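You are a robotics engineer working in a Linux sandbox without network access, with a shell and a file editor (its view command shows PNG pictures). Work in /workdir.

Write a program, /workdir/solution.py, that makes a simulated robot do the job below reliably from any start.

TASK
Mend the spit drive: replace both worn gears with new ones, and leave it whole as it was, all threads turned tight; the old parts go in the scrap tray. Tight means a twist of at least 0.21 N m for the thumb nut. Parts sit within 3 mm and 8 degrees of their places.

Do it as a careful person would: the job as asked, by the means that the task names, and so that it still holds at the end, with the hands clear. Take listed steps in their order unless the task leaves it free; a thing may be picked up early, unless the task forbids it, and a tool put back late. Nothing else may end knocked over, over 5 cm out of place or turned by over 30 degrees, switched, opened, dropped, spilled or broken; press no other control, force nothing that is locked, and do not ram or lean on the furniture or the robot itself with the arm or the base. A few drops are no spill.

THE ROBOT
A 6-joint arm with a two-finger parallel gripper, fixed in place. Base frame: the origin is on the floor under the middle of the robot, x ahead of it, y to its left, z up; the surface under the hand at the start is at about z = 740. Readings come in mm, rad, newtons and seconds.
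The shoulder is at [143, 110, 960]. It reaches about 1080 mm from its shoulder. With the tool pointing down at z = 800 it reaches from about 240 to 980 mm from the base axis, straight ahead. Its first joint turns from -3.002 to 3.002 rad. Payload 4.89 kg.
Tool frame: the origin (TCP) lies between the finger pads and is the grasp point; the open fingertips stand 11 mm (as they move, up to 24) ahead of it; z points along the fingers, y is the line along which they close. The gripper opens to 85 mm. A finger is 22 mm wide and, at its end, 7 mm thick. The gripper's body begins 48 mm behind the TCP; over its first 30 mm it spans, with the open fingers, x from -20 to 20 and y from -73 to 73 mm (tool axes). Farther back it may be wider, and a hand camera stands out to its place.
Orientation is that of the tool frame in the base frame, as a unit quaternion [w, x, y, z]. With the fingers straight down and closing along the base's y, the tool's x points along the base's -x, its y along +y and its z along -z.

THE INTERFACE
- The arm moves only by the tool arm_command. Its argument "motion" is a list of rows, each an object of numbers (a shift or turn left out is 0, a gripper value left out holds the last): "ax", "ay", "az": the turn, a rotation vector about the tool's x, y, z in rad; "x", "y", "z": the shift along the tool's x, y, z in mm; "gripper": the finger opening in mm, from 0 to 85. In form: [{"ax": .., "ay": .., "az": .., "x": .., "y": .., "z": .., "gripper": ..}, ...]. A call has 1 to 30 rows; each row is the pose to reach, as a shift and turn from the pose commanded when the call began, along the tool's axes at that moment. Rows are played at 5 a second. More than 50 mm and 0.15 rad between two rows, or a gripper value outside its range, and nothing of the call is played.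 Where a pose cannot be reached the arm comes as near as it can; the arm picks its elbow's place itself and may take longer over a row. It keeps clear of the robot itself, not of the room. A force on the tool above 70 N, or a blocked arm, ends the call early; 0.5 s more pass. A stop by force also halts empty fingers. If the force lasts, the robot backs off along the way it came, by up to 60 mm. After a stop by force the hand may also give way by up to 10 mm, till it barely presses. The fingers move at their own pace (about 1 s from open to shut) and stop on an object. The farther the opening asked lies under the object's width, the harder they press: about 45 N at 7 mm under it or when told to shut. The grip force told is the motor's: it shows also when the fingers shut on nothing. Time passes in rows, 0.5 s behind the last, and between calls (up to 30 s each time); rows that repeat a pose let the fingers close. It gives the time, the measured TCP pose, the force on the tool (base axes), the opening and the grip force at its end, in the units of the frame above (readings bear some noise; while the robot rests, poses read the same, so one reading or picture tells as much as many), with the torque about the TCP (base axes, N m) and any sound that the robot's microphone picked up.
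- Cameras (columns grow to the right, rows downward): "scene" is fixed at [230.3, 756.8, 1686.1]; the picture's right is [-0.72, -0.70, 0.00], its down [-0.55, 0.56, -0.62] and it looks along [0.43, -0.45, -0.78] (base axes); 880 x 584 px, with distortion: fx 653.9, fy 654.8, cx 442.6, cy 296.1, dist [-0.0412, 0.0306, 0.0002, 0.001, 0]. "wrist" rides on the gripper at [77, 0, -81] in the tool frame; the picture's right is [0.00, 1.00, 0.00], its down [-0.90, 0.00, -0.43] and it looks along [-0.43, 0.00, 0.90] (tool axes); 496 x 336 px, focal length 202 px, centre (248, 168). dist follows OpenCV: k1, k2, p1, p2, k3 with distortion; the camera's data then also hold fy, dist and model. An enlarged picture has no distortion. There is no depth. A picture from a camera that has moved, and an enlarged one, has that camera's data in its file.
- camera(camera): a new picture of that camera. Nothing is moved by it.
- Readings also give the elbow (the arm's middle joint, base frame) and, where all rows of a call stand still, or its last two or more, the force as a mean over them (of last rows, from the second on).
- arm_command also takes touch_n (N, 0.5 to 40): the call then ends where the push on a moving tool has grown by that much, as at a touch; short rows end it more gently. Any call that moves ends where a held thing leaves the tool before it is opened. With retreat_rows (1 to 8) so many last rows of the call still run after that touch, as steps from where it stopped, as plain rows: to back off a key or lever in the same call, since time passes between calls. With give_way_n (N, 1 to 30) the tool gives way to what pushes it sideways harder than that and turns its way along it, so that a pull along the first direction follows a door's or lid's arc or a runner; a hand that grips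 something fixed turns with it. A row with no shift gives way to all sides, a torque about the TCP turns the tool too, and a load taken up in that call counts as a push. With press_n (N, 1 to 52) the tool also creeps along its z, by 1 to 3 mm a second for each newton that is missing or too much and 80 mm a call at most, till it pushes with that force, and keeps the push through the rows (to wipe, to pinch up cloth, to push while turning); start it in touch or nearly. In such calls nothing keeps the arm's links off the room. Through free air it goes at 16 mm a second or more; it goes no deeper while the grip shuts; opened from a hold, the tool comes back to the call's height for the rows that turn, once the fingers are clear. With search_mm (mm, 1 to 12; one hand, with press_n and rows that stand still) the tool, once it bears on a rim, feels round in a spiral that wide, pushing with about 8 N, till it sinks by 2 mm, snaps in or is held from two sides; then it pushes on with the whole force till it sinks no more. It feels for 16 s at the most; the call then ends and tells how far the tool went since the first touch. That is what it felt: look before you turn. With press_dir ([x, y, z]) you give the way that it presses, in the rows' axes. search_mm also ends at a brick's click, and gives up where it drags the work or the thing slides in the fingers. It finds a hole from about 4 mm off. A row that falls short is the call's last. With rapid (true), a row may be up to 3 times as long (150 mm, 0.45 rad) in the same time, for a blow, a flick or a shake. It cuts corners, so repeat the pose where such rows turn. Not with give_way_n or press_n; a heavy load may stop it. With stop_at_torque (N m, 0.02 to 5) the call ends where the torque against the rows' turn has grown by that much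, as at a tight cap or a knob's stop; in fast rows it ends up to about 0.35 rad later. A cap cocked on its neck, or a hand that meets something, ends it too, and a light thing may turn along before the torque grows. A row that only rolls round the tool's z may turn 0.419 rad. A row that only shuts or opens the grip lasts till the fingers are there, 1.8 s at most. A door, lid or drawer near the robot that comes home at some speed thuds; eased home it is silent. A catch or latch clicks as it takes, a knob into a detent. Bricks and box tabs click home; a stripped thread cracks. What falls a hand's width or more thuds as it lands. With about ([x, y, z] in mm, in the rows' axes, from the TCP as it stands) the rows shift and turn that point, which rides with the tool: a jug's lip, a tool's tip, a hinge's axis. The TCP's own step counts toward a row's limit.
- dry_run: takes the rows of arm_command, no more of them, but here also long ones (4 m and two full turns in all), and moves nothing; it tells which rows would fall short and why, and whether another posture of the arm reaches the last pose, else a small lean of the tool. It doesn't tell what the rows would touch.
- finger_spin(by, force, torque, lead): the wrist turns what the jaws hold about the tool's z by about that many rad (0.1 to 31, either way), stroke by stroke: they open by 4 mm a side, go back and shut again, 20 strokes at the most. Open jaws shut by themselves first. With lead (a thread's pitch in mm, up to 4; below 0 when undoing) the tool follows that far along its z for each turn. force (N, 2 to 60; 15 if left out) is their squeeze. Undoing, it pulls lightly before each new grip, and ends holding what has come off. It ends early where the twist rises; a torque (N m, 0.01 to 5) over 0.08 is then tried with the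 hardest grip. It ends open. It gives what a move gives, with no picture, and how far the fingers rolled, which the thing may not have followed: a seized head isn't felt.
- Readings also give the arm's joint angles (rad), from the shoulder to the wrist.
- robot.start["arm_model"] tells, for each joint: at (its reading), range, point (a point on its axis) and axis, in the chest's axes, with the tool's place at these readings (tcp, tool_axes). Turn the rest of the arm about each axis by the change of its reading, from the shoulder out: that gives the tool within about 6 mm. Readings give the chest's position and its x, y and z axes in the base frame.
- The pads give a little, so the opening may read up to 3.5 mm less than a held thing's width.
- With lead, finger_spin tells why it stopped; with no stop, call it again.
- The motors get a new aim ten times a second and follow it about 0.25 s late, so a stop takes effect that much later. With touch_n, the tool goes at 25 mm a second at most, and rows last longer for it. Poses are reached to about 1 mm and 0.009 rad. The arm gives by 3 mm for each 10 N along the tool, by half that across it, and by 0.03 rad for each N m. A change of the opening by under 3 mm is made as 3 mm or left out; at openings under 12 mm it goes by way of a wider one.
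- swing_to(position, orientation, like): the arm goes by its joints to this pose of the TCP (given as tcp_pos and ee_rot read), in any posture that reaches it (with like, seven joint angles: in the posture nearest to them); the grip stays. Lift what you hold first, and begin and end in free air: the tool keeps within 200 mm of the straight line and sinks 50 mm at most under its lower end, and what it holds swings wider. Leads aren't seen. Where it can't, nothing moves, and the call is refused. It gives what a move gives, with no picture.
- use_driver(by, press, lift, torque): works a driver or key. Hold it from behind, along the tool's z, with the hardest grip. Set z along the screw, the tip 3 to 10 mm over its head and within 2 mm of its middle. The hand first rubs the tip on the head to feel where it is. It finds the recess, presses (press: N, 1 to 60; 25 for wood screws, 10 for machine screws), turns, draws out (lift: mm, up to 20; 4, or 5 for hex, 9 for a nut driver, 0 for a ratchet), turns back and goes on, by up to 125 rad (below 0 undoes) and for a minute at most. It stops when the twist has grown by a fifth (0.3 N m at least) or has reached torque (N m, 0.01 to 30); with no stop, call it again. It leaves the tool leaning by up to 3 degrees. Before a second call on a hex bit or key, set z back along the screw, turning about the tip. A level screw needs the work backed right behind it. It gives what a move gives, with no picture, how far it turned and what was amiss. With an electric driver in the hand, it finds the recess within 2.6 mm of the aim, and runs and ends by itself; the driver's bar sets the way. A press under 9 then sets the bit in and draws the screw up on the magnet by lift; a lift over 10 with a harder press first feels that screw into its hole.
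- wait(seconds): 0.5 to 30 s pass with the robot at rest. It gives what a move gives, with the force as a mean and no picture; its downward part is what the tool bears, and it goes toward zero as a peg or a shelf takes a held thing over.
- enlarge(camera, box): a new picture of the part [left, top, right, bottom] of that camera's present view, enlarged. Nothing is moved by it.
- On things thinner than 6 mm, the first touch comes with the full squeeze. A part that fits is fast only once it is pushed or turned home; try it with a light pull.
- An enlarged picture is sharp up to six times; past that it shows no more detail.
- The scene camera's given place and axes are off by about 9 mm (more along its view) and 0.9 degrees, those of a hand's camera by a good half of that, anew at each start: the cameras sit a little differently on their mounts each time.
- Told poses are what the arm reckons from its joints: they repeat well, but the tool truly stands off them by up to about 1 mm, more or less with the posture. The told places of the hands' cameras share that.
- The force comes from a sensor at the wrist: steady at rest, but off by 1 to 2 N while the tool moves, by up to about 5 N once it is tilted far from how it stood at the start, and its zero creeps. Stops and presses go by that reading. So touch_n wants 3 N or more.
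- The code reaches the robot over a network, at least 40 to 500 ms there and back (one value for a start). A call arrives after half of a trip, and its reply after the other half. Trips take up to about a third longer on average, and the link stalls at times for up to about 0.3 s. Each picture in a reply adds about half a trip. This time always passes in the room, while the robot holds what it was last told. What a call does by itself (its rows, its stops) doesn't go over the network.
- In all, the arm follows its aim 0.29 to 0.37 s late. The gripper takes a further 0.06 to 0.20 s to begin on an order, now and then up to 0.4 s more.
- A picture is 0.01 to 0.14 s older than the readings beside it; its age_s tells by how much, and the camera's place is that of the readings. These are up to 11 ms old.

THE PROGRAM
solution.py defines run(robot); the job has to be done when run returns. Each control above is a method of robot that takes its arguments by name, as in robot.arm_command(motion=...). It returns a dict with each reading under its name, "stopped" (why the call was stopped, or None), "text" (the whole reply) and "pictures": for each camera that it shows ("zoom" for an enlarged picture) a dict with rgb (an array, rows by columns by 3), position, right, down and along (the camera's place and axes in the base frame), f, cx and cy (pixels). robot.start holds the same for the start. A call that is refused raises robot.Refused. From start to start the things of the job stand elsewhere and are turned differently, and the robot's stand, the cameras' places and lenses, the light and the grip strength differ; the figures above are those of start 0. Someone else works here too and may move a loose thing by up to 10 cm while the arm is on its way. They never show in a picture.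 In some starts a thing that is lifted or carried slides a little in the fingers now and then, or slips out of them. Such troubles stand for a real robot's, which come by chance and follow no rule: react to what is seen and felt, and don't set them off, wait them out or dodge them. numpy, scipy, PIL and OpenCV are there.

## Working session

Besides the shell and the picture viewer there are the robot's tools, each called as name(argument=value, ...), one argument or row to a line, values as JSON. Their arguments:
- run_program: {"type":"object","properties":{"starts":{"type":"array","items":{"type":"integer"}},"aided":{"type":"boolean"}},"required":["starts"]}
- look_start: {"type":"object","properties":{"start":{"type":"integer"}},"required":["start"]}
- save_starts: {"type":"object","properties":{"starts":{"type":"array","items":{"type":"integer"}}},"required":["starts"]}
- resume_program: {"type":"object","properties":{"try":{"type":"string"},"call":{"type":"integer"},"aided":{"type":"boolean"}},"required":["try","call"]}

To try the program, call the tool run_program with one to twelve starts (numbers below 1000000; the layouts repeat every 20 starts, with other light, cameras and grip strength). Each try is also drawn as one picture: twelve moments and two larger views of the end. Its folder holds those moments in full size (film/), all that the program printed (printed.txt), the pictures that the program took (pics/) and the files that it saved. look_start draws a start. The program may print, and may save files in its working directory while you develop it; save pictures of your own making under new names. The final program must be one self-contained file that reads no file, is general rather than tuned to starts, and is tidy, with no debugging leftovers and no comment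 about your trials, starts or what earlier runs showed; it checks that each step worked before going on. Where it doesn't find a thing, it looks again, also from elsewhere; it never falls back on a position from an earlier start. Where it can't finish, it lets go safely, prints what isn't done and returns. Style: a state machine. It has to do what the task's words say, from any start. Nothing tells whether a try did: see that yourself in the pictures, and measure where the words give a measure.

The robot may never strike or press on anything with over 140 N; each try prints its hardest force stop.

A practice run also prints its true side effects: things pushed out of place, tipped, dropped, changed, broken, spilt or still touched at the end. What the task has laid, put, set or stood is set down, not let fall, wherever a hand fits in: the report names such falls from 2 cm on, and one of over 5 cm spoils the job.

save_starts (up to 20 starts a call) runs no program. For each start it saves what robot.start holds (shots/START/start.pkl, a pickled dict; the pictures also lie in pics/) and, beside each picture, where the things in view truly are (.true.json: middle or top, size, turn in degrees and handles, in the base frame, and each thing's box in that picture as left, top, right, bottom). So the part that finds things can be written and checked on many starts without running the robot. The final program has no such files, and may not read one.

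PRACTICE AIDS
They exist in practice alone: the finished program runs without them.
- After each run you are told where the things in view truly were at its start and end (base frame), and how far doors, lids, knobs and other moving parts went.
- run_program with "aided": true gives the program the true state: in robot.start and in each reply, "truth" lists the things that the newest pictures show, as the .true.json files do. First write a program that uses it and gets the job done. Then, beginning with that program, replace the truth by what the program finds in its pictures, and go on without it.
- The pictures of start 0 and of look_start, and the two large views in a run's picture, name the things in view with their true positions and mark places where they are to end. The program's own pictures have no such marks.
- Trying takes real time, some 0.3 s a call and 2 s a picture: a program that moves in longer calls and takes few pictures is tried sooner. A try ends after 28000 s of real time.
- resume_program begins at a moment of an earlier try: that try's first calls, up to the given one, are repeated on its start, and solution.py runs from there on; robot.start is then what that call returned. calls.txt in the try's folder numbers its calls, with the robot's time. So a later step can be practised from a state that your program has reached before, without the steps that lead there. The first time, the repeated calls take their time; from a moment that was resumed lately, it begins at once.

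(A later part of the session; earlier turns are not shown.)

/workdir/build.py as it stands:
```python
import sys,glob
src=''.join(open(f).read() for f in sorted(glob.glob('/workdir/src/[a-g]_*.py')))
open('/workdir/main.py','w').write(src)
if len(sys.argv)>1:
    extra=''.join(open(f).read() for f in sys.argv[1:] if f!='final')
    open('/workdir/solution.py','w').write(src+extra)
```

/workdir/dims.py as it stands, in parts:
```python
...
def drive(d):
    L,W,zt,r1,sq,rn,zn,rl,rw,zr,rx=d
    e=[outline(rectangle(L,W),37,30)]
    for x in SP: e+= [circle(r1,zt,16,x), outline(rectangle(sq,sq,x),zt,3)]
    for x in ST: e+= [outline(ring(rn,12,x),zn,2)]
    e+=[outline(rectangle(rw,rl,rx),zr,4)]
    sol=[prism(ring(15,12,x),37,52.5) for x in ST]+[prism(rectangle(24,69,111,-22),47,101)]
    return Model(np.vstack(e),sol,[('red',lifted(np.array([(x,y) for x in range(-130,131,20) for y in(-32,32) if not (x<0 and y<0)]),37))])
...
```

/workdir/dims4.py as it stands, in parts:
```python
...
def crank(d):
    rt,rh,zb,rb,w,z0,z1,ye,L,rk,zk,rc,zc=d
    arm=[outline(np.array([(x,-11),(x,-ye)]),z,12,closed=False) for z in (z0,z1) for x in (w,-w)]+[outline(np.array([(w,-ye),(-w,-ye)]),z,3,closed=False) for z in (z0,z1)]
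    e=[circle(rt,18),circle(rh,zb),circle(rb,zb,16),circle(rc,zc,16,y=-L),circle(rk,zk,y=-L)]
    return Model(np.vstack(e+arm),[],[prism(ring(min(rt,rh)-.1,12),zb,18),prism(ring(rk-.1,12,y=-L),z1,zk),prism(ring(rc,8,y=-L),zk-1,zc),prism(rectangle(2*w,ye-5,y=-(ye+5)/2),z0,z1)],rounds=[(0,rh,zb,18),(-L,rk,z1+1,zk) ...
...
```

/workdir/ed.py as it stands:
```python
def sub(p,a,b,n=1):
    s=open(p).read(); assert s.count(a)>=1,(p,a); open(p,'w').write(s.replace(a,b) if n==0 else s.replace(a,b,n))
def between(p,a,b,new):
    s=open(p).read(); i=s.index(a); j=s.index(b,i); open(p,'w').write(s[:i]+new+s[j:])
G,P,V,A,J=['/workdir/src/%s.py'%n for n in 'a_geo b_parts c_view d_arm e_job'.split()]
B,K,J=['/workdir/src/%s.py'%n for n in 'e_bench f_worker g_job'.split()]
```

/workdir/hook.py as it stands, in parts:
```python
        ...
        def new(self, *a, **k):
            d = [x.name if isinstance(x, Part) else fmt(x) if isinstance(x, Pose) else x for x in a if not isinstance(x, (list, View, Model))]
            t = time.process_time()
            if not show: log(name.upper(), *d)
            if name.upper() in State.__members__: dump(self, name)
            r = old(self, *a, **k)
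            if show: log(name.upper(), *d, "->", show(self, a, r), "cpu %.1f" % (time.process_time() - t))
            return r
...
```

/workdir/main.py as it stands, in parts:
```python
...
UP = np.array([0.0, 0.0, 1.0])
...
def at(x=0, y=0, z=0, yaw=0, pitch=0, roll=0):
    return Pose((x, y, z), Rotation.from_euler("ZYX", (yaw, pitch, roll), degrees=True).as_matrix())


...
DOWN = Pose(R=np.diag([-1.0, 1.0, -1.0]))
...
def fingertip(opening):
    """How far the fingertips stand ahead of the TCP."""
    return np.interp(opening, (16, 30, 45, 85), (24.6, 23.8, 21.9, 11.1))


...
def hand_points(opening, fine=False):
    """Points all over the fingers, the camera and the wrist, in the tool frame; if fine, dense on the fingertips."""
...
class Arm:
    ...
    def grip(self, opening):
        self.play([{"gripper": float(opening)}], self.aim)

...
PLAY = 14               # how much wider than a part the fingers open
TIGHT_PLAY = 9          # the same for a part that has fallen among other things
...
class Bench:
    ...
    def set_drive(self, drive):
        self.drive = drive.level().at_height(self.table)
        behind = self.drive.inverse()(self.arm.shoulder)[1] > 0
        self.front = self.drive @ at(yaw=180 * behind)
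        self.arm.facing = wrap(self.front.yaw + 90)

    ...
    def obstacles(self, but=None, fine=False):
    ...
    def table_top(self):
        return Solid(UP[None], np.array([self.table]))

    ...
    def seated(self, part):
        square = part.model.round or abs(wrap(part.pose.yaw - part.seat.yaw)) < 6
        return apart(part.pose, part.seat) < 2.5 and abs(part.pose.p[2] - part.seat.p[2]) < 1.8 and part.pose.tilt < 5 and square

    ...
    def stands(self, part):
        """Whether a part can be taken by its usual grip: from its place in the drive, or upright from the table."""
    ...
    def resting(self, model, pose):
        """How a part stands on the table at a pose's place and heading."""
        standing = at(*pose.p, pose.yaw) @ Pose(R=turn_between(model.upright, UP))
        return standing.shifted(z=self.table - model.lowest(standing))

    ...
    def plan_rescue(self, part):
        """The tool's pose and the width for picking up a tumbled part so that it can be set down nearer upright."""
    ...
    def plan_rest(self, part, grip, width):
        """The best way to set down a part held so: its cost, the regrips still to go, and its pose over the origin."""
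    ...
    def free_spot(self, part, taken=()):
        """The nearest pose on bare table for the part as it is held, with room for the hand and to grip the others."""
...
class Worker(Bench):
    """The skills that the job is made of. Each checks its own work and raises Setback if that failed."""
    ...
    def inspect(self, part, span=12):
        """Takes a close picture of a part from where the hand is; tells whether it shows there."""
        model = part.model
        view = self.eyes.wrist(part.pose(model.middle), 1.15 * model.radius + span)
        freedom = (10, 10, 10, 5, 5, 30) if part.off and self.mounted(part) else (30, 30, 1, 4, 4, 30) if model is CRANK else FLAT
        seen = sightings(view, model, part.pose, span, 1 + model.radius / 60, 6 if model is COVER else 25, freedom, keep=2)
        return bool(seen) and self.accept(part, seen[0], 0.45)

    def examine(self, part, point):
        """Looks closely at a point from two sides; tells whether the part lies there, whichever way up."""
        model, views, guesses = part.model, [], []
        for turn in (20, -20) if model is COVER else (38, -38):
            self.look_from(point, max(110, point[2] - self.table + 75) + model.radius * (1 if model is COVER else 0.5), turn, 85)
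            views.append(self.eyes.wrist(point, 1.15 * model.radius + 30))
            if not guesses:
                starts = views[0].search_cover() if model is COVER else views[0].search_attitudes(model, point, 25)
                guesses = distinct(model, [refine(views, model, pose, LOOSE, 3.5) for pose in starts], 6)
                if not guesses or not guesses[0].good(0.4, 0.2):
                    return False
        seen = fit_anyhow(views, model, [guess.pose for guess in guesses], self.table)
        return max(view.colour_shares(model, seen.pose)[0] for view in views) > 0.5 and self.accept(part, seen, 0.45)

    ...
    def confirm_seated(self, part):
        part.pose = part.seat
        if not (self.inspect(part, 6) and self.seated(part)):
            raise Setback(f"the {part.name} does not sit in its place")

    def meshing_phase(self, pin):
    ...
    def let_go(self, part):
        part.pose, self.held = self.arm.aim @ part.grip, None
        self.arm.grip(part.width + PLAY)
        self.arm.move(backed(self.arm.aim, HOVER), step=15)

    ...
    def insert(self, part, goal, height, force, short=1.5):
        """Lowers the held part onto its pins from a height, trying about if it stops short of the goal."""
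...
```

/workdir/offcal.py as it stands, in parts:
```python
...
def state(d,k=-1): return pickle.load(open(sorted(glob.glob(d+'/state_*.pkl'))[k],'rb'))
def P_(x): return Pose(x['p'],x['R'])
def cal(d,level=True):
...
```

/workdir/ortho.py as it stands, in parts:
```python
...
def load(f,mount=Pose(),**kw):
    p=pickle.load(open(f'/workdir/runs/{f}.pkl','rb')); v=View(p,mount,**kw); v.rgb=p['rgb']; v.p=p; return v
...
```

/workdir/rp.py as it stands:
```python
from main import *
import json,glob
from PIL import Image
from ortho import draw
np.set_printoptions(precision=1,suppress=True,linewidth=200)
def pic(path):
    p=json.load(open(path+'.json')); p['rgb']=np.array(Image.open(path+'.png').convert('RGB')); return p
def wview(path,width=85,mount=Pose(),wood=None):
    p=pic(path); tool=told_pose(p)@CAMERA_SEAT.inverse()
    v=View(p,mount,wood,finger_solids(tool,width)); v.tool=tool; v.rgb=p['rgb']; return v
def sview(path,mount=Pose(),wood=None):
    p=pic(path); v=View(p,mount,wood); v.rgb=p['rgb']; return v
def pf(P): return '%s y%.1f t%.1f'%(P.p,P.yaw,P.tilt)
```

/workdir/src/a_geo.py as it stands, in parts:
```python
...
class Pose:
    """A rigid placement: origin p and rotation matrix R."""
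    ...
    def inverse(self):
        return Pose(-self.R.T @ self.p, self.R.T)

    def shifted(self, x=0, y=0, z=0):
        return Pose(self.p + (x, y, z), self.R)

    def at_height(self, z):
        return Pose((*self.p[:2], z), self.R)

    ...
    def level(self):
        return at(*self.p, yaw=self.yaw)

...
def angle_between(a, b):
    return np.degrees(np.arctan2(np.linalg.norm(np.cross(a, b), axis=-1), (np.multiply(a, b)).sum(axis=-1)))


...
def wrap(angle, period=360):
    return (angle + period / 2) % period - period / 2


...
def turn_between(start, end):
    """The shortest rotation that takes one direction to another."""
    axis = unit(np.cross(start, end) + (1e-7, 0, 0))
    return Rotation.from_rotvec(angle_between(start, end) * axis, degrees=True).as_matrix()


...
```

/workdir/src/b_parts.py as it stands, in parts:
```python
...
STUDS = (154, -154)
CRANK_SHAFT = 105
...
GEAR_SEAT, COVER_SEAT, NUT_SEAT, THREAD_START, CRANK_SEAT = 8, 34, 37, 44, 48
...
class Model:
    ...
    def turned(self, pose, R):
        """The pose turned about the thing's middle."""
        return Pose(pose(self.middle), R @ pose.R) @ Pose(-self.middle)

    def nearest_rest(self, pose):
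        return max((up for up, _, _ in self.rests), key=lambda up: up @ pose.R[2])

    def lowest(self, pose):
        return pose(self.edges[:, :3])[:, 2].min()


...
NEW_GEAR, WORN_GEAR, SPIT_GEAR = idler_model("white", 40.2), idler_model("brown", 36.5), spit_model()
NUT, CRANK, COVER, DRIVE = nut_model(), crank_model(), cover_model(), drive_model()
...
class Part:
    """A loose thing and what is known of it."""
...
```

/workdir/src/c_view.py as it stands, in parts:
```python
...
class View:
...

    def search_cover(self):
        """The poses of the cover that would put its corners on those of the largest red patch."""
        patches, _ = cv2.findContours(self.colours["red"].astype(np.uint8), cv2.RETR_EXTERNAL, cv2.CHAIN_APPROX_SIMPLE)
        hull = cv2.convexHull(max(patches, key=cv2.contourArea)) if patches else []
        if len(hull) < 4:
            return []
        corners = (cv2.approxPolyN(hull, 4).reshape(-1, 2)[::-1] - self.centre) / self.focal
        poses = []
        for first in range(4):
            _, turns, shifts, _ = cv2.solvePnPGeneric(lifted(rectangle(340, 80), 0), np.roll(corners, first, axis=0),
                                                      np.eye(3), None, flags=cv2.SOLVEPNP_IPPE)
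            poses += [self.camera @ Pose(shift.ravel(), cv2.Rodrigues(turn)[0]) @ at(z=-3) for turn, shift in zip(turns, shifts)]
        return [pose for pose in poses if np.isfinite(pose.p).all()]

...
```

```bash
        """Lowers the held part onto its pins from a height, trying about if it stops short of the goal."""
        def tool_for(pose):
            tool = pose @ part.grip.inverse()
            if not part.model.round:
                return tool
            off_square = wrap(hand_yaw(tool) - self.arm.facing)
            return pose @ at(yaw=wrap(off_square, part.model.period) - off_square) @ part.grip.inverse()

        self.travel(tool_for(goal).shifted(z=height + 8))
        self.sight_held(part)
        self.arm.move(tool_for(goal).shifted(z=height), tool_for(goal).shifted(z=26 if part is self.cover else 18), step=10)
        for x, y, turn in ((0, 0, 0), (0, 0, 4), (0, 0, -4), (1.2, 0, 0), (-1.2, 0, 0), (0, 1.2, 0), (0, -1.2, 0)):
            if turn and part.model is not NEW_GEAR:
                continue
            tool = tool_for(goal) @ part.grip @ at(x, y, 0, turn) @ part.grip.inverse()
            if x or y or turn:
                self.arm.move(tool.at_height(self.arm.aim.p[2] + 4), step=5)
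            self.arm.feel(tool.shifted(z=-1.2), force, slow=30, creep=2)
            self.confirm_hold(part)
            if self.arm.tool.p[2] < tool.p[2] + short:
                return
        self.arm.move(tool_for(goal).shifted(z=height + 8), step=10)
        raise Setback(f"the {part.name} does not go down to its place")

    def turn_spit(self, spit, angle):
        """Turns a spit gear anticlockwise by its shaft."""
        shaft = Part("spit gear", SPIT_GEAR, spit, seat=spit)
        self.grasp(shaft)
        self.held = None
        self.arm.roll(-angle, step=3)
        self.let_go(shaft)

    def nut_grip(self, nut, rise):
        """Where the TCP holds a nut that stands so far above its seat."""
        return nut.seat.p + (0, 0, rise + NUT.grip[2] + fingertip(NUT.width))

    def stroke_from(self, nut, yaw, rise):
        self.arm.regrip(yaw, self.nut_grip(nut, rise)[2], NUT.width + 9)
        if abs(self.arm.width - NUT.width) > 3:
            raise Setback("the thumb nut is not in the fingers")

    def straddle(self, nut):
        """Brings the open fingers round a nut on its stud, centred on the stud."""
        tool = hand_at(self.nut_grip(nut, 3), hand_yaw(self.arm.aim))
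        self.arm.grip(NUT.width + PLAY)
        self.arm.move(tool.at_height(max(self.arm.aim.p[2], tool.p[2])), step=15)
        if self.arm.feel(tool, 6):
            raise Setback("the fingers met something over the thumb nut")

    def unscrew(self, nut):
        """Turns a nut back stroke by stroke until a light pull lifts it; ends holding it."""
        turns, nut.width = 5 * nut.off, NUT.width
        self.straddle(nut)
        nut.off = True
        low, high = self.arm.turn_range()
        while turns < 14:
            self.stroke_from(nut, low, min(turns * PITCH, THREAD_START - NUT_SEAT))
            self.arm.roll(low - high, (low - high) / 360 * PITCH - 0.3)
            turns += (high - low) / 360
            nut.grip = self.arm.aim.inverse() @ nut.seat.shifted(z=min(turns * PITCH, THREAD_START - NUT_SEAT))
            if turns > 5 and not self.arm.feel(self.arm.aim.shifted(z=5), 5, slow=5, creep=1):
                return self.confirm_hold(nut)
        raise Setback("the thumb nut does not come off")

    def screw_on(self, nut):
        """Runs a nut down stroke by stroke, then tightens it."""
        self.straddle(nut)
        low, high = self.arm.turn_range()
        for stroke in range(22):
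            self.stroke_from(nut, high, 2)
            step = 23 if (stroke + 1) * (high - low) < 5.7 * 360 else 12
            if self.arm.roll(high - low, (high - low) / 360 * PITCH + 0.7, step, stop_at_torque=0.12):
                continue
            self.stroke_from(nut, self.arm.facing + 30 + wrap(hand_yaw(self.arm.aim) - self.arm.facing - 30, 45), 1)
            tight = self.arm.tighten(TIGHT)
            self.arm.grip(NUT.width + PLAY)
            if tight:
                return self.arm.move(hand_at(self.nut_grip(nut, HOVER), hand_yaw(self.arm.aim)), step=15)
            self.straddle(nut)
        raise Setback("the thumb nut does not get tight")

    def press_home(self, crank):
        """Pushes on the crank's hub with shut fingers, harder each time, until it snaps in."""
        home = hand_at(crank.seat((0, 0, 18 + fingertip(0))), hand_yaw(self.plan_grip(crank)))
        self.arm.move(home.shifted(z=30), step=15)
        self.arm.grip(0)
        self.arm.move(home.shifted(z=10), step=10)
        for depth in range(6, 27, 4):
            self.arm.follow(self.arm.between(self.arm.aim, home.shifted(z=-depth), 1.5))
            if "snap" in self.arm.text or self.arm.push > 48:
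                break
        self.arm.move(home.shifted(z=35), step=10)
        self.arm.grip(CRANK.width + PLAY)

    # ------------------------------------------------------------------ getting out of trouble

    def recover(self):
        """Empties the hand, by setting down what it holds, and lifts it clear."""
        for attempt in range(4):
            try:
                part = self.held
                if self.holding() and attempt >= 2:
                    self.arm.feel(self.arm.aim.at_height(self.table), 4)
                elif self.holding() and not self.arm.feel(self.arm.aim.shifted(z=20), 15):
                    self.park(part)
                if self.held:
                    part.pose, part.lost, self.held = self.arm.aim @ part.grip, True, None
                self.arm.grip(np.clip(self.arm.width + 10, 30, 85))
                self.arm.move(self.arm.aim.at_height(max(self.arm.aim.p[2], self.table + 130)), step=15)
                return
            except (Setback, self.robot.Refused):
                continue

    def stand_back(self):
        if self.front:
            try:
                self.travel(self.over(0, -200, 260))
            except (Setback, self.robot.Refused) as why:
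                print(f"Could not stand back: {why}")
EOF
cat > src/g_job.py <<'EOF'

# ---------------------------------------------------------------------------- the job

class State(Enum):
    FIND_DRIVE = "find the drive"
    MEASURE_DRIVE = "measure the drive"
    TAKE_STOCK = "find the new gears and the tray"
    PULL_CRANK = "pull the crank"
    UNDO_NUT = "undo the thumb nuts"
    LIFT_COVER = "lift the cover"
    SCRAP_GEAR = "put the worn gears in the tray"
    FIT_GEAR = "fit the new gears"
    FIT_COVER = "put the cover back"
    FIT_NUT = "tighten the thumb nuts"
    FIT_CRANK = "push the crank home"
    CHECK = "check the work"
    DONE = "done"


TRIES = 8               # setbacks that one state may meet before the job is given up
STEPS = 70              # states that may be begun in all


class Job(Worker):
    """The state machine. Each state is a method that gives the next one, and can be begun afresh after a setback."""

    def run(self):
        state, setbacks = State.FIND_DRIVE, 0
        for _ in range(STEPS):
            try:
                for part in self.parts():
                    if part.lost:
                        self.locate(part)
                state, setbacks = getattr(self, state.name.lower())(), 0
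            except (Setback, self.robot.Refused) as why:
                print(f"Setback while trying to {state.value}: {why}")
                self.recover()
                setbacks += 1
            if state is State.DONE or setbacks >= TRIES:
                break
        self.stand_back()
        undone = [part.name for part in self.parts() if not part.done]
        print("The spit drive is mended." if state is State.DONE else
              f"Not done: could not {state.value}. Not in its final place: {', '.join(undone) or 'everything'}.")

    def find_drive(self):
        ahead = at(*self.arm.shoulder[:2], self.table) @ at(450)
        for bearing in (None, -40, 0, 40):
            if bearing is not None:
                self.arm.move(hand_at((at(*self.arm.shoulder[:2], yaw=bearing))((450, 0, self.table + 340)), bearing))
            self.views = [self.eyes.scene()]
            drive = sight_drive(self.views[0], ahead, 1000) or sight_drive(self.eyes.wrist(), ahead, 1000)
            if drive:
                self.set_drive(drive)
                return State.MEASURE_DRIVE
        raise Setback("no picture shows it")

    def measure_drive(self):
        """Calibrates both cameras on the drive, and the table's height by a touch on the cover."""
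        overviews = [self.overview(*place) for place in LOOKOUTS[:2]]
        self.eyes.woods["wrist"] = overviews[0].wood
        drive = sight_drive(overviews[1], self.drive, 60) or sight_drive(overviews[0], self.drive, 60)
        if drive is None:
            raise Setback("the hand's camera does not show it")
        self.set_drive(drive)
        scene, close = self.eyes.scene(), []
        for turn in (80, -80, 0):
            self.arm.move(hand_at(self.drive((SPITS[1], 0, 140)), self.arm.facing + turn))
            close.append(self.eyes.wrist(self.drive((SPITS[1], 0, 45)), 95))
        touch = hand_at(self.drive((PINS[1], 0, NUT_SEAT + fingertip(0))), self.arm.facing)
        self.arm.move(touch.shifted(z=60), touch.shifted(z=14), opening=0)
        if not self.arm.feel(touch.shifted(z=-12), 4, slow=26):
            raise Setback("the fingers did not meet the cover")
        self.table += self.arm.tool.p[2] - touch.p[2]
        self.arm.move(touch.shifted(z=90))
        self.eyes.mounts["wrist"], drive = calibrate(close + overviews, self.drive.at_height(self.table))
        self.set_drive(drive)
        self.align_scene(self.views + [scene])
        self.views += [scene] + overviews
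        return State.TAKE_STOCK

    def take_stock(self):
        def fitted(name, model, x, z, yaw=0):
            return Part(name, model, self.drive @ at(x, 0, z, yaw), seat=self.drive @ at(x, 0, z, yaw))

        for place in (None,) + LOOKOUTS[2:]:
            if place:
                self.views += [self.overview(*place), self.eyes.scene()]
            self.leaflet = self.leaflet or self.sight_leaflet()
            self.tray = self.tray or next(iter(self.on_table(self.views[-2:] if place else self.views, TRAY, 5, 0.55)), None)
            if self.tray and self.leaflet:
                break
        if not self.tray:
            raise Setback("no picture shows the tray")
        self.worn = [fitted("worn gear", WORN_GEAR, x, GEAR_SEAT, 15) for x in PINS]
        self.nuts = [fitted("thumb nut", NUT, x, NUT_SEAT) for x in STUDS]
        self.cover = fitted("cover", COVER, 0, COVER_SEAT)
        self.crank = fitted("crank", CRANK, CRANK_SHAFT, CRANK_SEAT)
        for view in self.views:
            seen = sightings(view, CRANK, self.crank.pose, 3, 1.5, keep=1)
            if view.tool and seen and seen[0].good(0.4):
                self.crank.pose = self.crank.seat = at(*self.crank.seat.p, seen[0].pose.yaw)
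        self.new = [Part("new gear", NEW_GEAR, pose, off=True) for pose in self.on_table(self.views, NEW_GEAR, 3, 0.5)[:2]]
        while len(self.new) < 2:
            gear = Part("new gear", NEW_GEAR, self.front, off=True)
            self.hunt(gear)
            self.new.append(gear)
        self.new.sort(key=lambda gear: apart(gear.pose, self.drive))
        return State.PULL_CRANK

    def pull_crank(self):
        crank = self.crank
        self.locate(crank)
        if self.mounted(crank):
            if not crank.off:
                crank.seat = at(*crank.seat.p, crank.pose.yaw)
            self.grasp(crank)
            self.lift(crank, 45)
            self.park(crank)
        return State.UNDO_NUT

    def undo_nut(self):
        nut = next(nut for nut in self.nuts if not nut.aside)
        self.locate(nut)
        if self.mounted(nut):
            if not nut.off:
                nut.seat = nut.pose
            self.unscrew(nut)
            self.lift(nut, 28)
            self.park(nut)
        nut.aside = True
        return State.LIFT_COVER if all(nut.aside for nut in self.nuts) else State.UNDO_NUT

    def lift_cover(self):
        self.locate(self.cover)
        if self.mounted(self.cover):
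            self.grasp(self.cover)
            self.lift(self.cover, 40)
            self.park(self.cover)
        return State.SCRAP_GEAR

    def scrap_gear(self):
        gear = next(gear for gear in self.worn if not gear.done)
        self.locate(gear)
        if not self.in_tray(gear):
            square = None
            if not gear.off:
                gear.seat = gear.pose
                square = self.arm.facing + wrap(gear.pose.yaw - self.drive.yaw - 15, 30) - 7.5
            self.grasp(gear, self.plan_grip(gear, square))
            self.lift(gear, 66 if self.mounted(gear) else 30)
            self.put_in_tray(gear)
        gear.done = True
        return State.CHECK if self.cover.done else State.FIT_GEAR

    def fit_gear(self):
        gear, pin = next((new, worn.seat) for new, worn in zip(self.new, self.worn) if not new.done)
        gear.seat = pin
        if not self.seated(gear):
            phase = self.meshing_phase(pin)
            self.locate(gear)
            self.fetch(gear)
            self.insert(gear, at(*pin.p, phase), 58, force=12)
            self.let_go(gear)
            self.confirm_seated(gear)
        gear.done = True
        return State.FIT_COVER if all(gear.done for gear in self.new) else State.SCRAP_GEAR

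    def fit_cover(self):
        cover = self.cover
        self.locate(cover)
        if not self.seated(cover):
            self.fetch(cover)
            self.insert(cover, cover.seat, 40, force=12)
            self.let_go(cover)
            self.confirm_seated(cover)
        cover.done = True
        return State.FIT_NUT

    def fit_nut(self):
        nut = next(nut for nut in self.nuts if not nut.done)
        self.locate(nut)
        if not self.mounted(nut):
            self.fetch(nut)
            self.insert(nut, nut.seat.shifted(z=THREAD_START - NUT_SEAT), 28, force=8, short=4)
            nut.pose, self.held = nut.seat, None
        self.screw_on(nut)
        self.confirm_seated(nut)
        nut.done = True
        return State.FIT_CRANK if all(nut.done for nut in self.nuts) else State.FIT_NUT

    def fit_crank(self):
        crank = self.crank
        self.locate(crank)
        if not self.mounted(crank) or abs(wrap(crank.pose.yaw - crank.seat.yaw)) > 5:
            self.fetch(crank)
            self.insert(crank, crank.seat, 30, force=12, short=4)
            self.let_go(crank)
        self.press_home(crank)
        self.confirm_seated(crank)
        crank.done = True
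        return State.CHECK

    def check(self):
        self.sight_tray()
        for gear in self.worn:
            seen = self.inspect(gear, 20) or self.examine(gear, gear.pose(WORN_GEAR.middle))
            gear.lost, gear.done = not seen, seen and self.in_tray(gear)
        return State.DONE if all(gear.done for gear in self.worn) else State.SCRAP_GEAR


def run(robot):
    Job(robot).run()
EOF
sed -i 's/\[a-e\]_/[a-g]_/' build.py; cat >> ed.py <<'EOF'
B,K,J=['/workdir/src/%s.py'%n for n in 'e_bench f_worker g_job'.split()]
EOF
sed -i 's/j.tray.pose/j.tray/' hook.py
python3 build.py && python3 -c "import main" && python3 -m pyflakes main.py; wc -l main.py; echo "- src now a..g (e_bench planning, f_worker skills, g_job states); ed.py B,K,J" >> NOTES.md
```

```text
1788 main.py
python3.13: No module named pyflakes
```

```bash
cd /workdir && cat > /tmp/e2.py <<'EOF'
import sys; sys.path.insert(0,'/workdir')
from ed import *
sub(K,'''        part.pose = part.seat
        if not (self.inspect(part, 6) and self.seated(part)):
''','''        part.pose = part.seat
        part.lost = not self.inspect(part, 6)
        if part.lost or not self.seated(part):
''')
sub(J,'''            self.let_go(gear)
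            self.confirm_seated(gear)
''','''            self.let_go(gear)
        self.confirm_seated(gear)
''')
sub(V,'''    def search_cover(self):
        """The poses of the cover that would put its corners on those of the largest red patch."""''','''    def search_cover(self, yaw):
        """The poses of the cover, not turned round from a heading, that put its corners on those of the largest red patch."""''')
sub(V,"if np.isfinite(pose.p).all()]","if abs(wrap(pose.yaw - yaw)) < 90]")
sub(K,"views[0].search_cover()","views[0].search_cover(part.pose.yaw)")
EOF
python3 /tmp/e2.py; python3 build.py; cat > t9.py <<'EOF'
from offcal import *
import time,sys
start=pickle.load(open(sorted(glob.glob('shots/*/start.pkl'))[0],'rb'))
class R:
    def __init__(s,k): s.start=pickle.load(open('shots/%d/start.pkl'%k,'rb'))
    def dry_run(s,motion): return {'text':'every row is in reach'}
def bench(d):
    k=int(d.split('start')[1]); st=state(d)['job']; m,dr,wood,slack=cal(d)
    b=Worker(R(k)); b.table=dr.p[2]; b.set_drive(dr)
    b.leaflet=P_(st['leaflet']).level().at_height(b.table); b.tray=P_(st['tray']['pose'] if 'pose' in st['tray'] else st['tray']).level().at_height(b.table)
    f=lambda n,mo,x,z,y=0: Part(n,mo,b.drive@at(x,0,z,y),seat=b.drive@at(x,0,z,y))
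    b.cover=f('cover',COVER,0,COVER_SEAT); b.crank=f('crank',CRANK,CRANK_SHAFT,CRANK_SEAT,15); b.nuts=[f('nut',NUT,x,NUT_SEAT) for x in STUDS]
    b.new=[Part('new gear',NEW_GEAR,b.resting(NEW_GEAR,P_(g['pose'])),off=True) for g in st['new']]
    b.bare=lambda *a:True
    return b
def chain(b,part):
    for _ in range(4):
        if b.stands(part): print('    stands',pf(b.drive.inverse()@part.pose)); return
        t=time.time(); tool,w=b.plan_rescue(part); t=time.time()-t
        part.grip,part.width=tool.inverse()@part.pose,w
        room=b.room(tool,w+TIGHT_PLAY,b.obstacles(part,True)+[b.table_top()],True)
        c,re,att=b.plan_rest(part,part.grip,w); t2=time.time(); pose=b.free_spot(part); t2=time.time()-t2; T=pose@part.grip.inverse()
        e=lambda T:Rotation.from_matrix((b.front.inverse()@T@DOWN).R).as_euler('ZYX',degrees=True)*(1,-1,1)-(90,0,0)
        rest=part.model.nearest_rest(pose); off=angle_between(rest,pose.R[2])
        mid=[m for m,ww,_ in part.model.holds if ww==w][0]
        print('    tilt %.0f w %.0f pick %s pad %s room %.1f -> place %s tilt %.0f off %.0f gap %.1f regrips %d cost %.0f at %s t %.1f %.1f'%(part.pose.tilt,w,e(tool),(part.grip(mid)-(0,0,fingertip(w)))[[0,2]],room,e(T),pose.tilt,off,b.table-T(hand_points(w+PLAY))[:,2].min(),re,c,b.front.inverse()(pose.p)[:2],t,t2))
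        s=part.model.turned(pose,turn_between(pose.R@rest,UP)); part.pose=s.shifted(z=b.table-part.model.lowest(s))
if __name__=='__main__':
  for kind in sys.argv[1:]:
    for (k,tag),(p,Rm) in pickle.load(open('poses_%s.pkl'%kind,'rb')).items():
        b=bench('runs/019_start%d'%k); part={'crank':b.crank,'nut':b.nuts[1],'gear':b.new[0]}[kind]
        if kind!='crank': b.crank.lost=True
        part.pose,part.off=Pose(p,Rm),True
        print(k,tag,pf(b.drive.inverse()@part.pose)); chain(b,part)
EOF
python3 t9.py crank nut gear
```

```text
1 crank [ 53.4 -75.    2. ] y-24.5 t15.7
    stands [ 53.4 -75.    2. ] y-24.5 t15.7
10 crank [198.5 -74.2  13. ] y-126.3 t91.5
    tilt 91 w 18 pick [-108.1   31.4    4.6] pad [ 8. -3.] room 3.3 -> place [-49.5 -56.4  29.8] tilt 16 off 0 gap -0.8 regrips 0 cost 33 at [ 180. -110.] t 0.8 0.0
    stands [ 180.  -110.     3.3] y15.0 t16.0
11 crank [ 136.6 -206.7   12.2] y-102.2 t91.7
    tilt 92 w 18 pick [ 54.1 -46.6   4.9] pad [-8. -3.] room 2.8 -> place [-86.3  34.1  15.9] tilt 16 off 10 gap -9.0 regrips 0 cost 39 at [ 140. -210.] t 0.7 0.0
    stands [ 143.  -208.2    3.3] y15.2 t16.0
16 crank [  33.  -179.7   13.6] y68.2 t92.2
    tilt 92 w 18 pick [89.7 32.1  5.8] pad [ 8. -3.] room 2.4 -> place [-49.5 -56.4  29.8] tilt 16 off 0 gap -0.8 regrips 0 cost 33 at [  40. -170.] t 0.7 0.0
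    stands [  40.  -170.     3.3] y15.0 t16.0
17 crank [165.  -39.8  55.2] y135.9 t175.1
    tilt 175 w 24 pick [48.5 32.  -5.2] pad [ 5. -5.] room 4.5 -> place [  0.  -52.3  -6. ] tilt 97 off 8 gap -0.3 regrips 1 cost 152 at [ 100. -170.] t 0.6 0.0
    tilt 90 w 18 pick [ 7.6 29.9 -4.6] pad [ 8. -3.] room 3.5 -> place [ 79.5 -56.4 -29.8] tilt 16 off 0 gap -0.8 regrips 0 cost 33 at [ 100. -170.] t 0.5 0.0
    stands [ 100.  -170.     3.3] y15.0 t16.0
18 crank [ 129.3 -228.4   20.9] y11.5 t147.6
    tilt 148 w 24 pick [11.7  1.9 -6.2] pad [-0. -9.] room 2.9 -> place [-55.   3.   0.] tilt 147 off 0 gap -6.4 regrips 2 cost 202 at [  60. -210.] t 0.7 0.4
    tilt 147 w 18 pick [-55.   3.   0.] pad [ 0. -9.] room 8.2 -> place [-55.   3.   0.] tilt 147 off 0 gap -8.6 regrips 2 cost 202 at [  60. -210.] t 0.6 0.2
    tilt 147 w 24 pick [-55. -12.   0.] pad [-0. -9.] room 4.1 -> place [-55. -12.   0.] tilt 147 off 0 gap -4.7 regrips 2 cost 206 at [  60. -210.] t 0.7 0.2
    tilt 147 w 18 pick [-55. -12.   0.] pad [-0. -9.] room 6.6 -> place [-55. -12.   0.] tilt 147 off 0 gap -7.0 regrips 2 cost 206 at [  60. -210.] t 0.6 0.2
19 crank [ 134.1 -220.6   11.6] y127.6 t90.3
    tilt 90 w 18 pick [-53.2 -60.1  -6.6] pad [-8. -3.] room 3.2 -> place [-265.    28.7  -18.3] tilt 16 off 0 gap -7.0 regrips 0 cost 41 at [ 140. -210.] t 0.5 0.0
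    stands [ 140.  -210.     3.3] y-4.0 t16.0
9 crank [  66.8 -103.7   11.4] y-123.0 t88.2
    tilt 88 w 18 pick [30.4  1.8 -3.5] pad [-0. -5.] room 3.5 -> place [25. -0. -4.] tilt 90 off 0 gap -3.1 regrips 1 cost 102 at [ 220. -230.] t 0.4 0.3
    tilt 90 w 18 pick [25. -0. -4.] pad [ 0. -5.] room 2.9 -> place [25. -0. -4.] tilt 90 off 0 gap -3.1 regrips 1 cost 102 at [ 220. -230.] t 0.7 0.1
    tilt 90 w 18 pick [ 18.1 -59.8  -8. ] pad [-8. -3.] room 3.1 -> place [-265.    28.7  -18.3] tilt 16 off 0 gap -7.0 regrips 0 cost 41 at [ 220. -170.] t 0.5 0.0
    stands [ 220.  -170.     3.3] y-4.0 t16.0
10 nut0 [-153.9    0.    44.8] y-89.2 t0.3
    stands [-153.9    0.    44.8] y-89.2 t0.3
10 nut1 [130.8 -48.2  13.8] y44.9 t90.6
    tilt 91 w 29 pick [ 56.8  30.1 -11.4] pad [ 0. -5.] room -1.5 -> place [  0.  -47.5   0. ] tilt 13 off 13 gap -1.3 regrips 0 cost 49 at [ 140. -170.] t 2.7 0.1
    stands [ 140.  -171.7    0. ] y75.0 t0.0
11 nut0 [-85.3 -90.3   0.8] y-76.1 t0.2
    stands [-85.3 -90.3   0.8] y-76.1 t0.2
11 nut1 [  -1.6 -104.4   16.2] y-106.0 t179.7
    tilt 180 w 29 pick [-1.1 30.2  0.2] pad [ 8. -3.] room 2.2 -> place [  0. -48.   0.] tilt 102 off 12 gap 0.0 regrips 1 cost 163 at [ -60. -170.] t 2.0 0.0
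    tilt 90 w 29 pick [-0. 30.  0.] pad [-5. -5.] room 2.9 -> place [  0. -60.   0.] tilt 0 off 0 gap -3.2 regrips 0 cost 30 at [ -60. -170.] t 0.2 0.0
    stands [ -60. -170.    0.] y105.0 t0.0
16 nut0 [-140.9 -144.9    0.4] y-94.2 t0.7
    stands [-140.9 -144.9    0.4] y-94.2 t0.7
18 nut0 [-266.7   45.1   16.7] y-60.0 t179.7
    tilt 180 w 29 pick [-104.7  -45.1    0.4] pad [-8. -3.] room 2.2 -> place [-0. 33.  0.] tilt 102 off 12 gap -3.6 regrips 1 cost 140 at [-320.  -70.] t 1.3 0.0
    tilt 90 w 29 pick [  0. -30.   0.] pad [ 0. -5.] room 5.4 -> place [ 0. 35.  0.] tilt 25 off 25 gap -3.6 regrips 0 cost 68 at [-320.  -70.] t 0.2 0.0
    stands [-320.   -66.6    0. ] y-45.0 t0.0
19 nut0 [-154.8  -30.2   36.9] y-25.0 t0.3
    tilt 0 w 29 pick [50.  -0.1 -0.3] pad [ 0. -9.] room 2.4 -> place [ 0.  0. -0.] tilt 0 off 0 gap -3.2 regrips 0 cost 0 at [-160.  -90.] t 0.3 0.0
    stands [-160.  -90.    0.] y-75.0 t0.0
19 nut1 [-213.4  -57.2    0. ] y-109.2 t0.3
    stands [-213.4  -57.2    0. ] y-109.2 t0.3
9 nut0 [-215.3  -68.    16.2] y-109.8 t179.6
    tilt 180 w 29 pick [-4.8  0.4  0.2] pad [ 8. -3.] room -2.3 -> place [ 0. -0.  0.] tilt 180 off 0 gap -4.2 regrips 2 cost 200 at [-320. -210.] t 2.9 0.1
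    tilt 180 w 29 pick [-60. -60.   0.] pad [-8. -3.] room 1.5 -> place [ 0. 30.  0.] tilt 90 off 0 gap -3.7 regrips 1 cost 115 at [-320. -230.] t 1.1 0.0
    tilt 90 w 29 pick [ 0. -0.  0.] pad [-0. -9.] room 6.6 -> place [0. 0. 0.] tilt 90 off 0 gap -7.2 regrips 1 cost 100 at [-320. -230.] t 0.3 0.0
    tilt 90 w 29 pick [  0. -30.   0.] pad [-0. -5.] room 5.4 -> place [ 0. 35.  0.] tilt 25 off 25 gap -3.6 regrips 0 cost 67 at [-320. -230.] t 0.2 0.0
9 nut1 [-196.5  -77.5   13.3] y-58.3 t90.1
    tilt 90 w 29 pick [-51.6 -13.8  22.3] pad [-8. -3.] room -0.0 -> place [ -0. -15.   0.] tilt 90 off 0 gap -12.4 regrips 1 cost 108 at [-180. -230.] t 2.0 0.1
    tilt 90 w 29 pick [-0. 30.  0.] pad [ 0. -5.] room 5.4 -> place [ -0.  -47.5   0. ] tilt 13 off 13 gap -1.3 regrips 0 cost 49 at [-180. -230.] t 0.2 0.0
    stands [-180.  -231.7    0. ] y105.0 t0.0
1 gear0 [-12.1 -91.   -0.7] y-102.0 t0.1
    stands [-12.1 -91.   -0.7] y-102.0 t0.1
1 gear1 [ -88. -152.    0.] y-114.5 t0.1
    stands [ -88. -152.    0.] y-114.5 t0.1
10 gear0 [-31.  118.3  21.9] y-130.8 t130.5
    tilt 130 w 40 pick [-77.3  -0.3  22.8] pad [ 0. -5.] room 3.0 -> place [-0. -4.  0.] tilt 131 off 0 gap -15.7 regrips 1 cost 102 at [ -40. -170.] t 0.8 0.0
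    tilt 131 w 40 pick [-0. -4.  0.] pad [ 0. -9.] room 10.4 -> place [-0. -4.  0.] tilt 131 off 0 gap -11.8 regrips 1 cost 102 at [ -40. -170.] t 0.6 0.0
    tilt 131 w 40 pick [-0. -4.  0.] pad [ 0. -9.] room 10.4 -> place [-0. -4.  0.] tilt 131 off 0 gap -11.8 regrips 1 cost 102 at [ -40. -170.] t 0.5 0.0
    tilt 131 w 40 pick [-0. -4.  0.] pad [ 0. -9.] room 10.4 -> place [-0. -4.  0.] tilt 131 off 0 gap -11.8 regrips 1 cost 102 at [ -40. -170.] t 0.5 0.0
10 gear1 [ -44.4 -192.    21.5] y37.7 t130.6
    tilt 131 w 40 pick [-29.7   4.4   0.3] pad [-0. -9.] room 10.0 -> place [-0.  4.  0.] tilt 131 off 0 gap -11.8 regrips 1 cost 102 at [ -40. -190.] t 0.5 0.0
    tilt 131 w 40 pick [  0. -11.   0.] pad [ 0. -9.] room 9.1 -> place [  0. -11.   0.] tilt 131 off 0 gap -10.5 regrips 1 cost 105 at [ -40. -190.] t 0.6 0.0
    tilt 131 w 40 pick [-0.  4.  0.] pad [-0. -9.] room 10.4 -> place [-0.  4.  0.] tilt 131 off 0 gap -11.8 regrips 1 cost 102 at [ -40. -190.] t 0.5 0.0
    tilt 131 w 40 pick [0. 4. 0.] pad [ 0. -9.] room 10.4 -> place [-0.  4.  0.] tilt 131 off 0 gap -11.8 regrips 1 cost 102 at [ -40. -190.] t 0.5 0.0
11 gear0 [-50.   17.5  36.8] y-91.9 t0.2
    tilt 0 w 15 pick [43.1  0.2  0.1] pad [-0. -5.] room 12.2 -> place [-0.  0.  0.] tilt 0 off 0 gap -13.8 regrips 0 cost 0 at [ -40. -110.] t 0.7 0.0
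    stands [ -40. -110.    0.] y-135.0 t0.0
11 gear1 [ -66.1 -160.7   -0.2] y-95.5 t0.2
    stands [ -66.1 -160.7   -0.2] y-95.5 t0.2
16 gear0 [-77.2  14.6  37.3] y-112.1 t0.3
    tilt 0 w 15 pick [-37.1  -0.    0.3] pad [-0. -5.] room 8.0 -> place [ 0. -0. -0.] tilt 0 off 0 gap -13.8 regrips 0 cost 0 at [ -80. -110.] t 0.7 0.0
    stands [ -80. -110.    0.] y-75.0 t0.0
16 gear1 [  -3.7 -163.1    0. ] y-94.9 t0.3
    stands [  -3.7 -163.1    0. ] y-94.9 t0.3
17 gear0 [-43.6 -36.   37. ] y-121.0 t0.2
    tilt 0 w 15 pick [14.   0.2  0.1] pad [-0. -5.] room 10.5 -> place [ 0. -0. -0.] tilt 0 off 0 gap -13.8 regrips 0 cost 0 at [ -40. -110.] t 0.9 0.0
    stands [ -40. -110.    0.] y-135.0 t0.0
17 gear1 [  45.5 -149.9    0.2] y-86.0 t0.3
    stands [  45.5 -149.9    0.2] y-86.0 t0.3
18 gear0 [50.5 16.1 46.4] y-108.2 t27.7
    tilt 28 w 15 pick [-86.8  13.5 -24.4] pad [ 0. -5.] room 8.3 -> place [ 0. -0.  0.] tilt 0 off 0 gap -13.8 regrips 0 cost 0 at [  60. -110.] t 0.7 0.0
    stands [  60. -110.    0.] y-15.0 t0.0
19 gear0 [  18.  -160.1    0.2] y-88.1 t0.3
    stands [  18.  -160.1    0.2] y-88.1 t0.3
19 gear1 [-19.6 -75.8  21.5] y-84.4 t131.2
    tilt 131 w 40 pick [-15.6  -3.8  -1. ] pad [ 0. -9.] room 7.6 -> place [-0. -4.  0.] tilt 131 off 0 gap -11.8 regrips 1 cost 102 at [ -20. -170.] t 0.5 0.0
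    tilt 131 w 40 pick [-0. -4.  0.] pad [ 0. -9.] room 10.4 -> place [-0. -4.  0.] tilt 131 off 0 gap -11.8 regrips 1 cost 102 at [ -20. -170.] t 0.5 0.0
    tilt 131 w 40 pick [-0. -4.  0.] pad [ 0. -9.] room 10.4 -> place [-0. -4.  0.] tilt 131 off 0 gap -11.8 regrips 1 cost 102 at [ -20. -170.] t 0.6 0.0
    tilt 131 w 40 pick [-0. 11.  0.] pad [-0. -9.] room 9.1 -> place [ 0. 11.  0.] tilt 131 off 0 gap -10.5 regrips 1 cost 106 at [ -20. -170.] t 0.5 0.0
9 gear0 [ 46.1 -24.7  36.8] y-79.9 t0.5
    tilt 0 w 15 pick [-64.9  -0.4   0.2] pad [ 0. -5.] room 1.2 -> place [ 0. -0.  0.] tilt 0 off 0 gap -13.8 regrips 0 cost 0 at [  40. -110.] t 1.6 0.0
    stands [  40. -110.    0.] y-15.0 t0.0
9 gear1 [ -20.7 -154.9    0.5] y153.7 t0.2
    stands [ -20.7 -154.9    0.5] y153.7 t0.2
```

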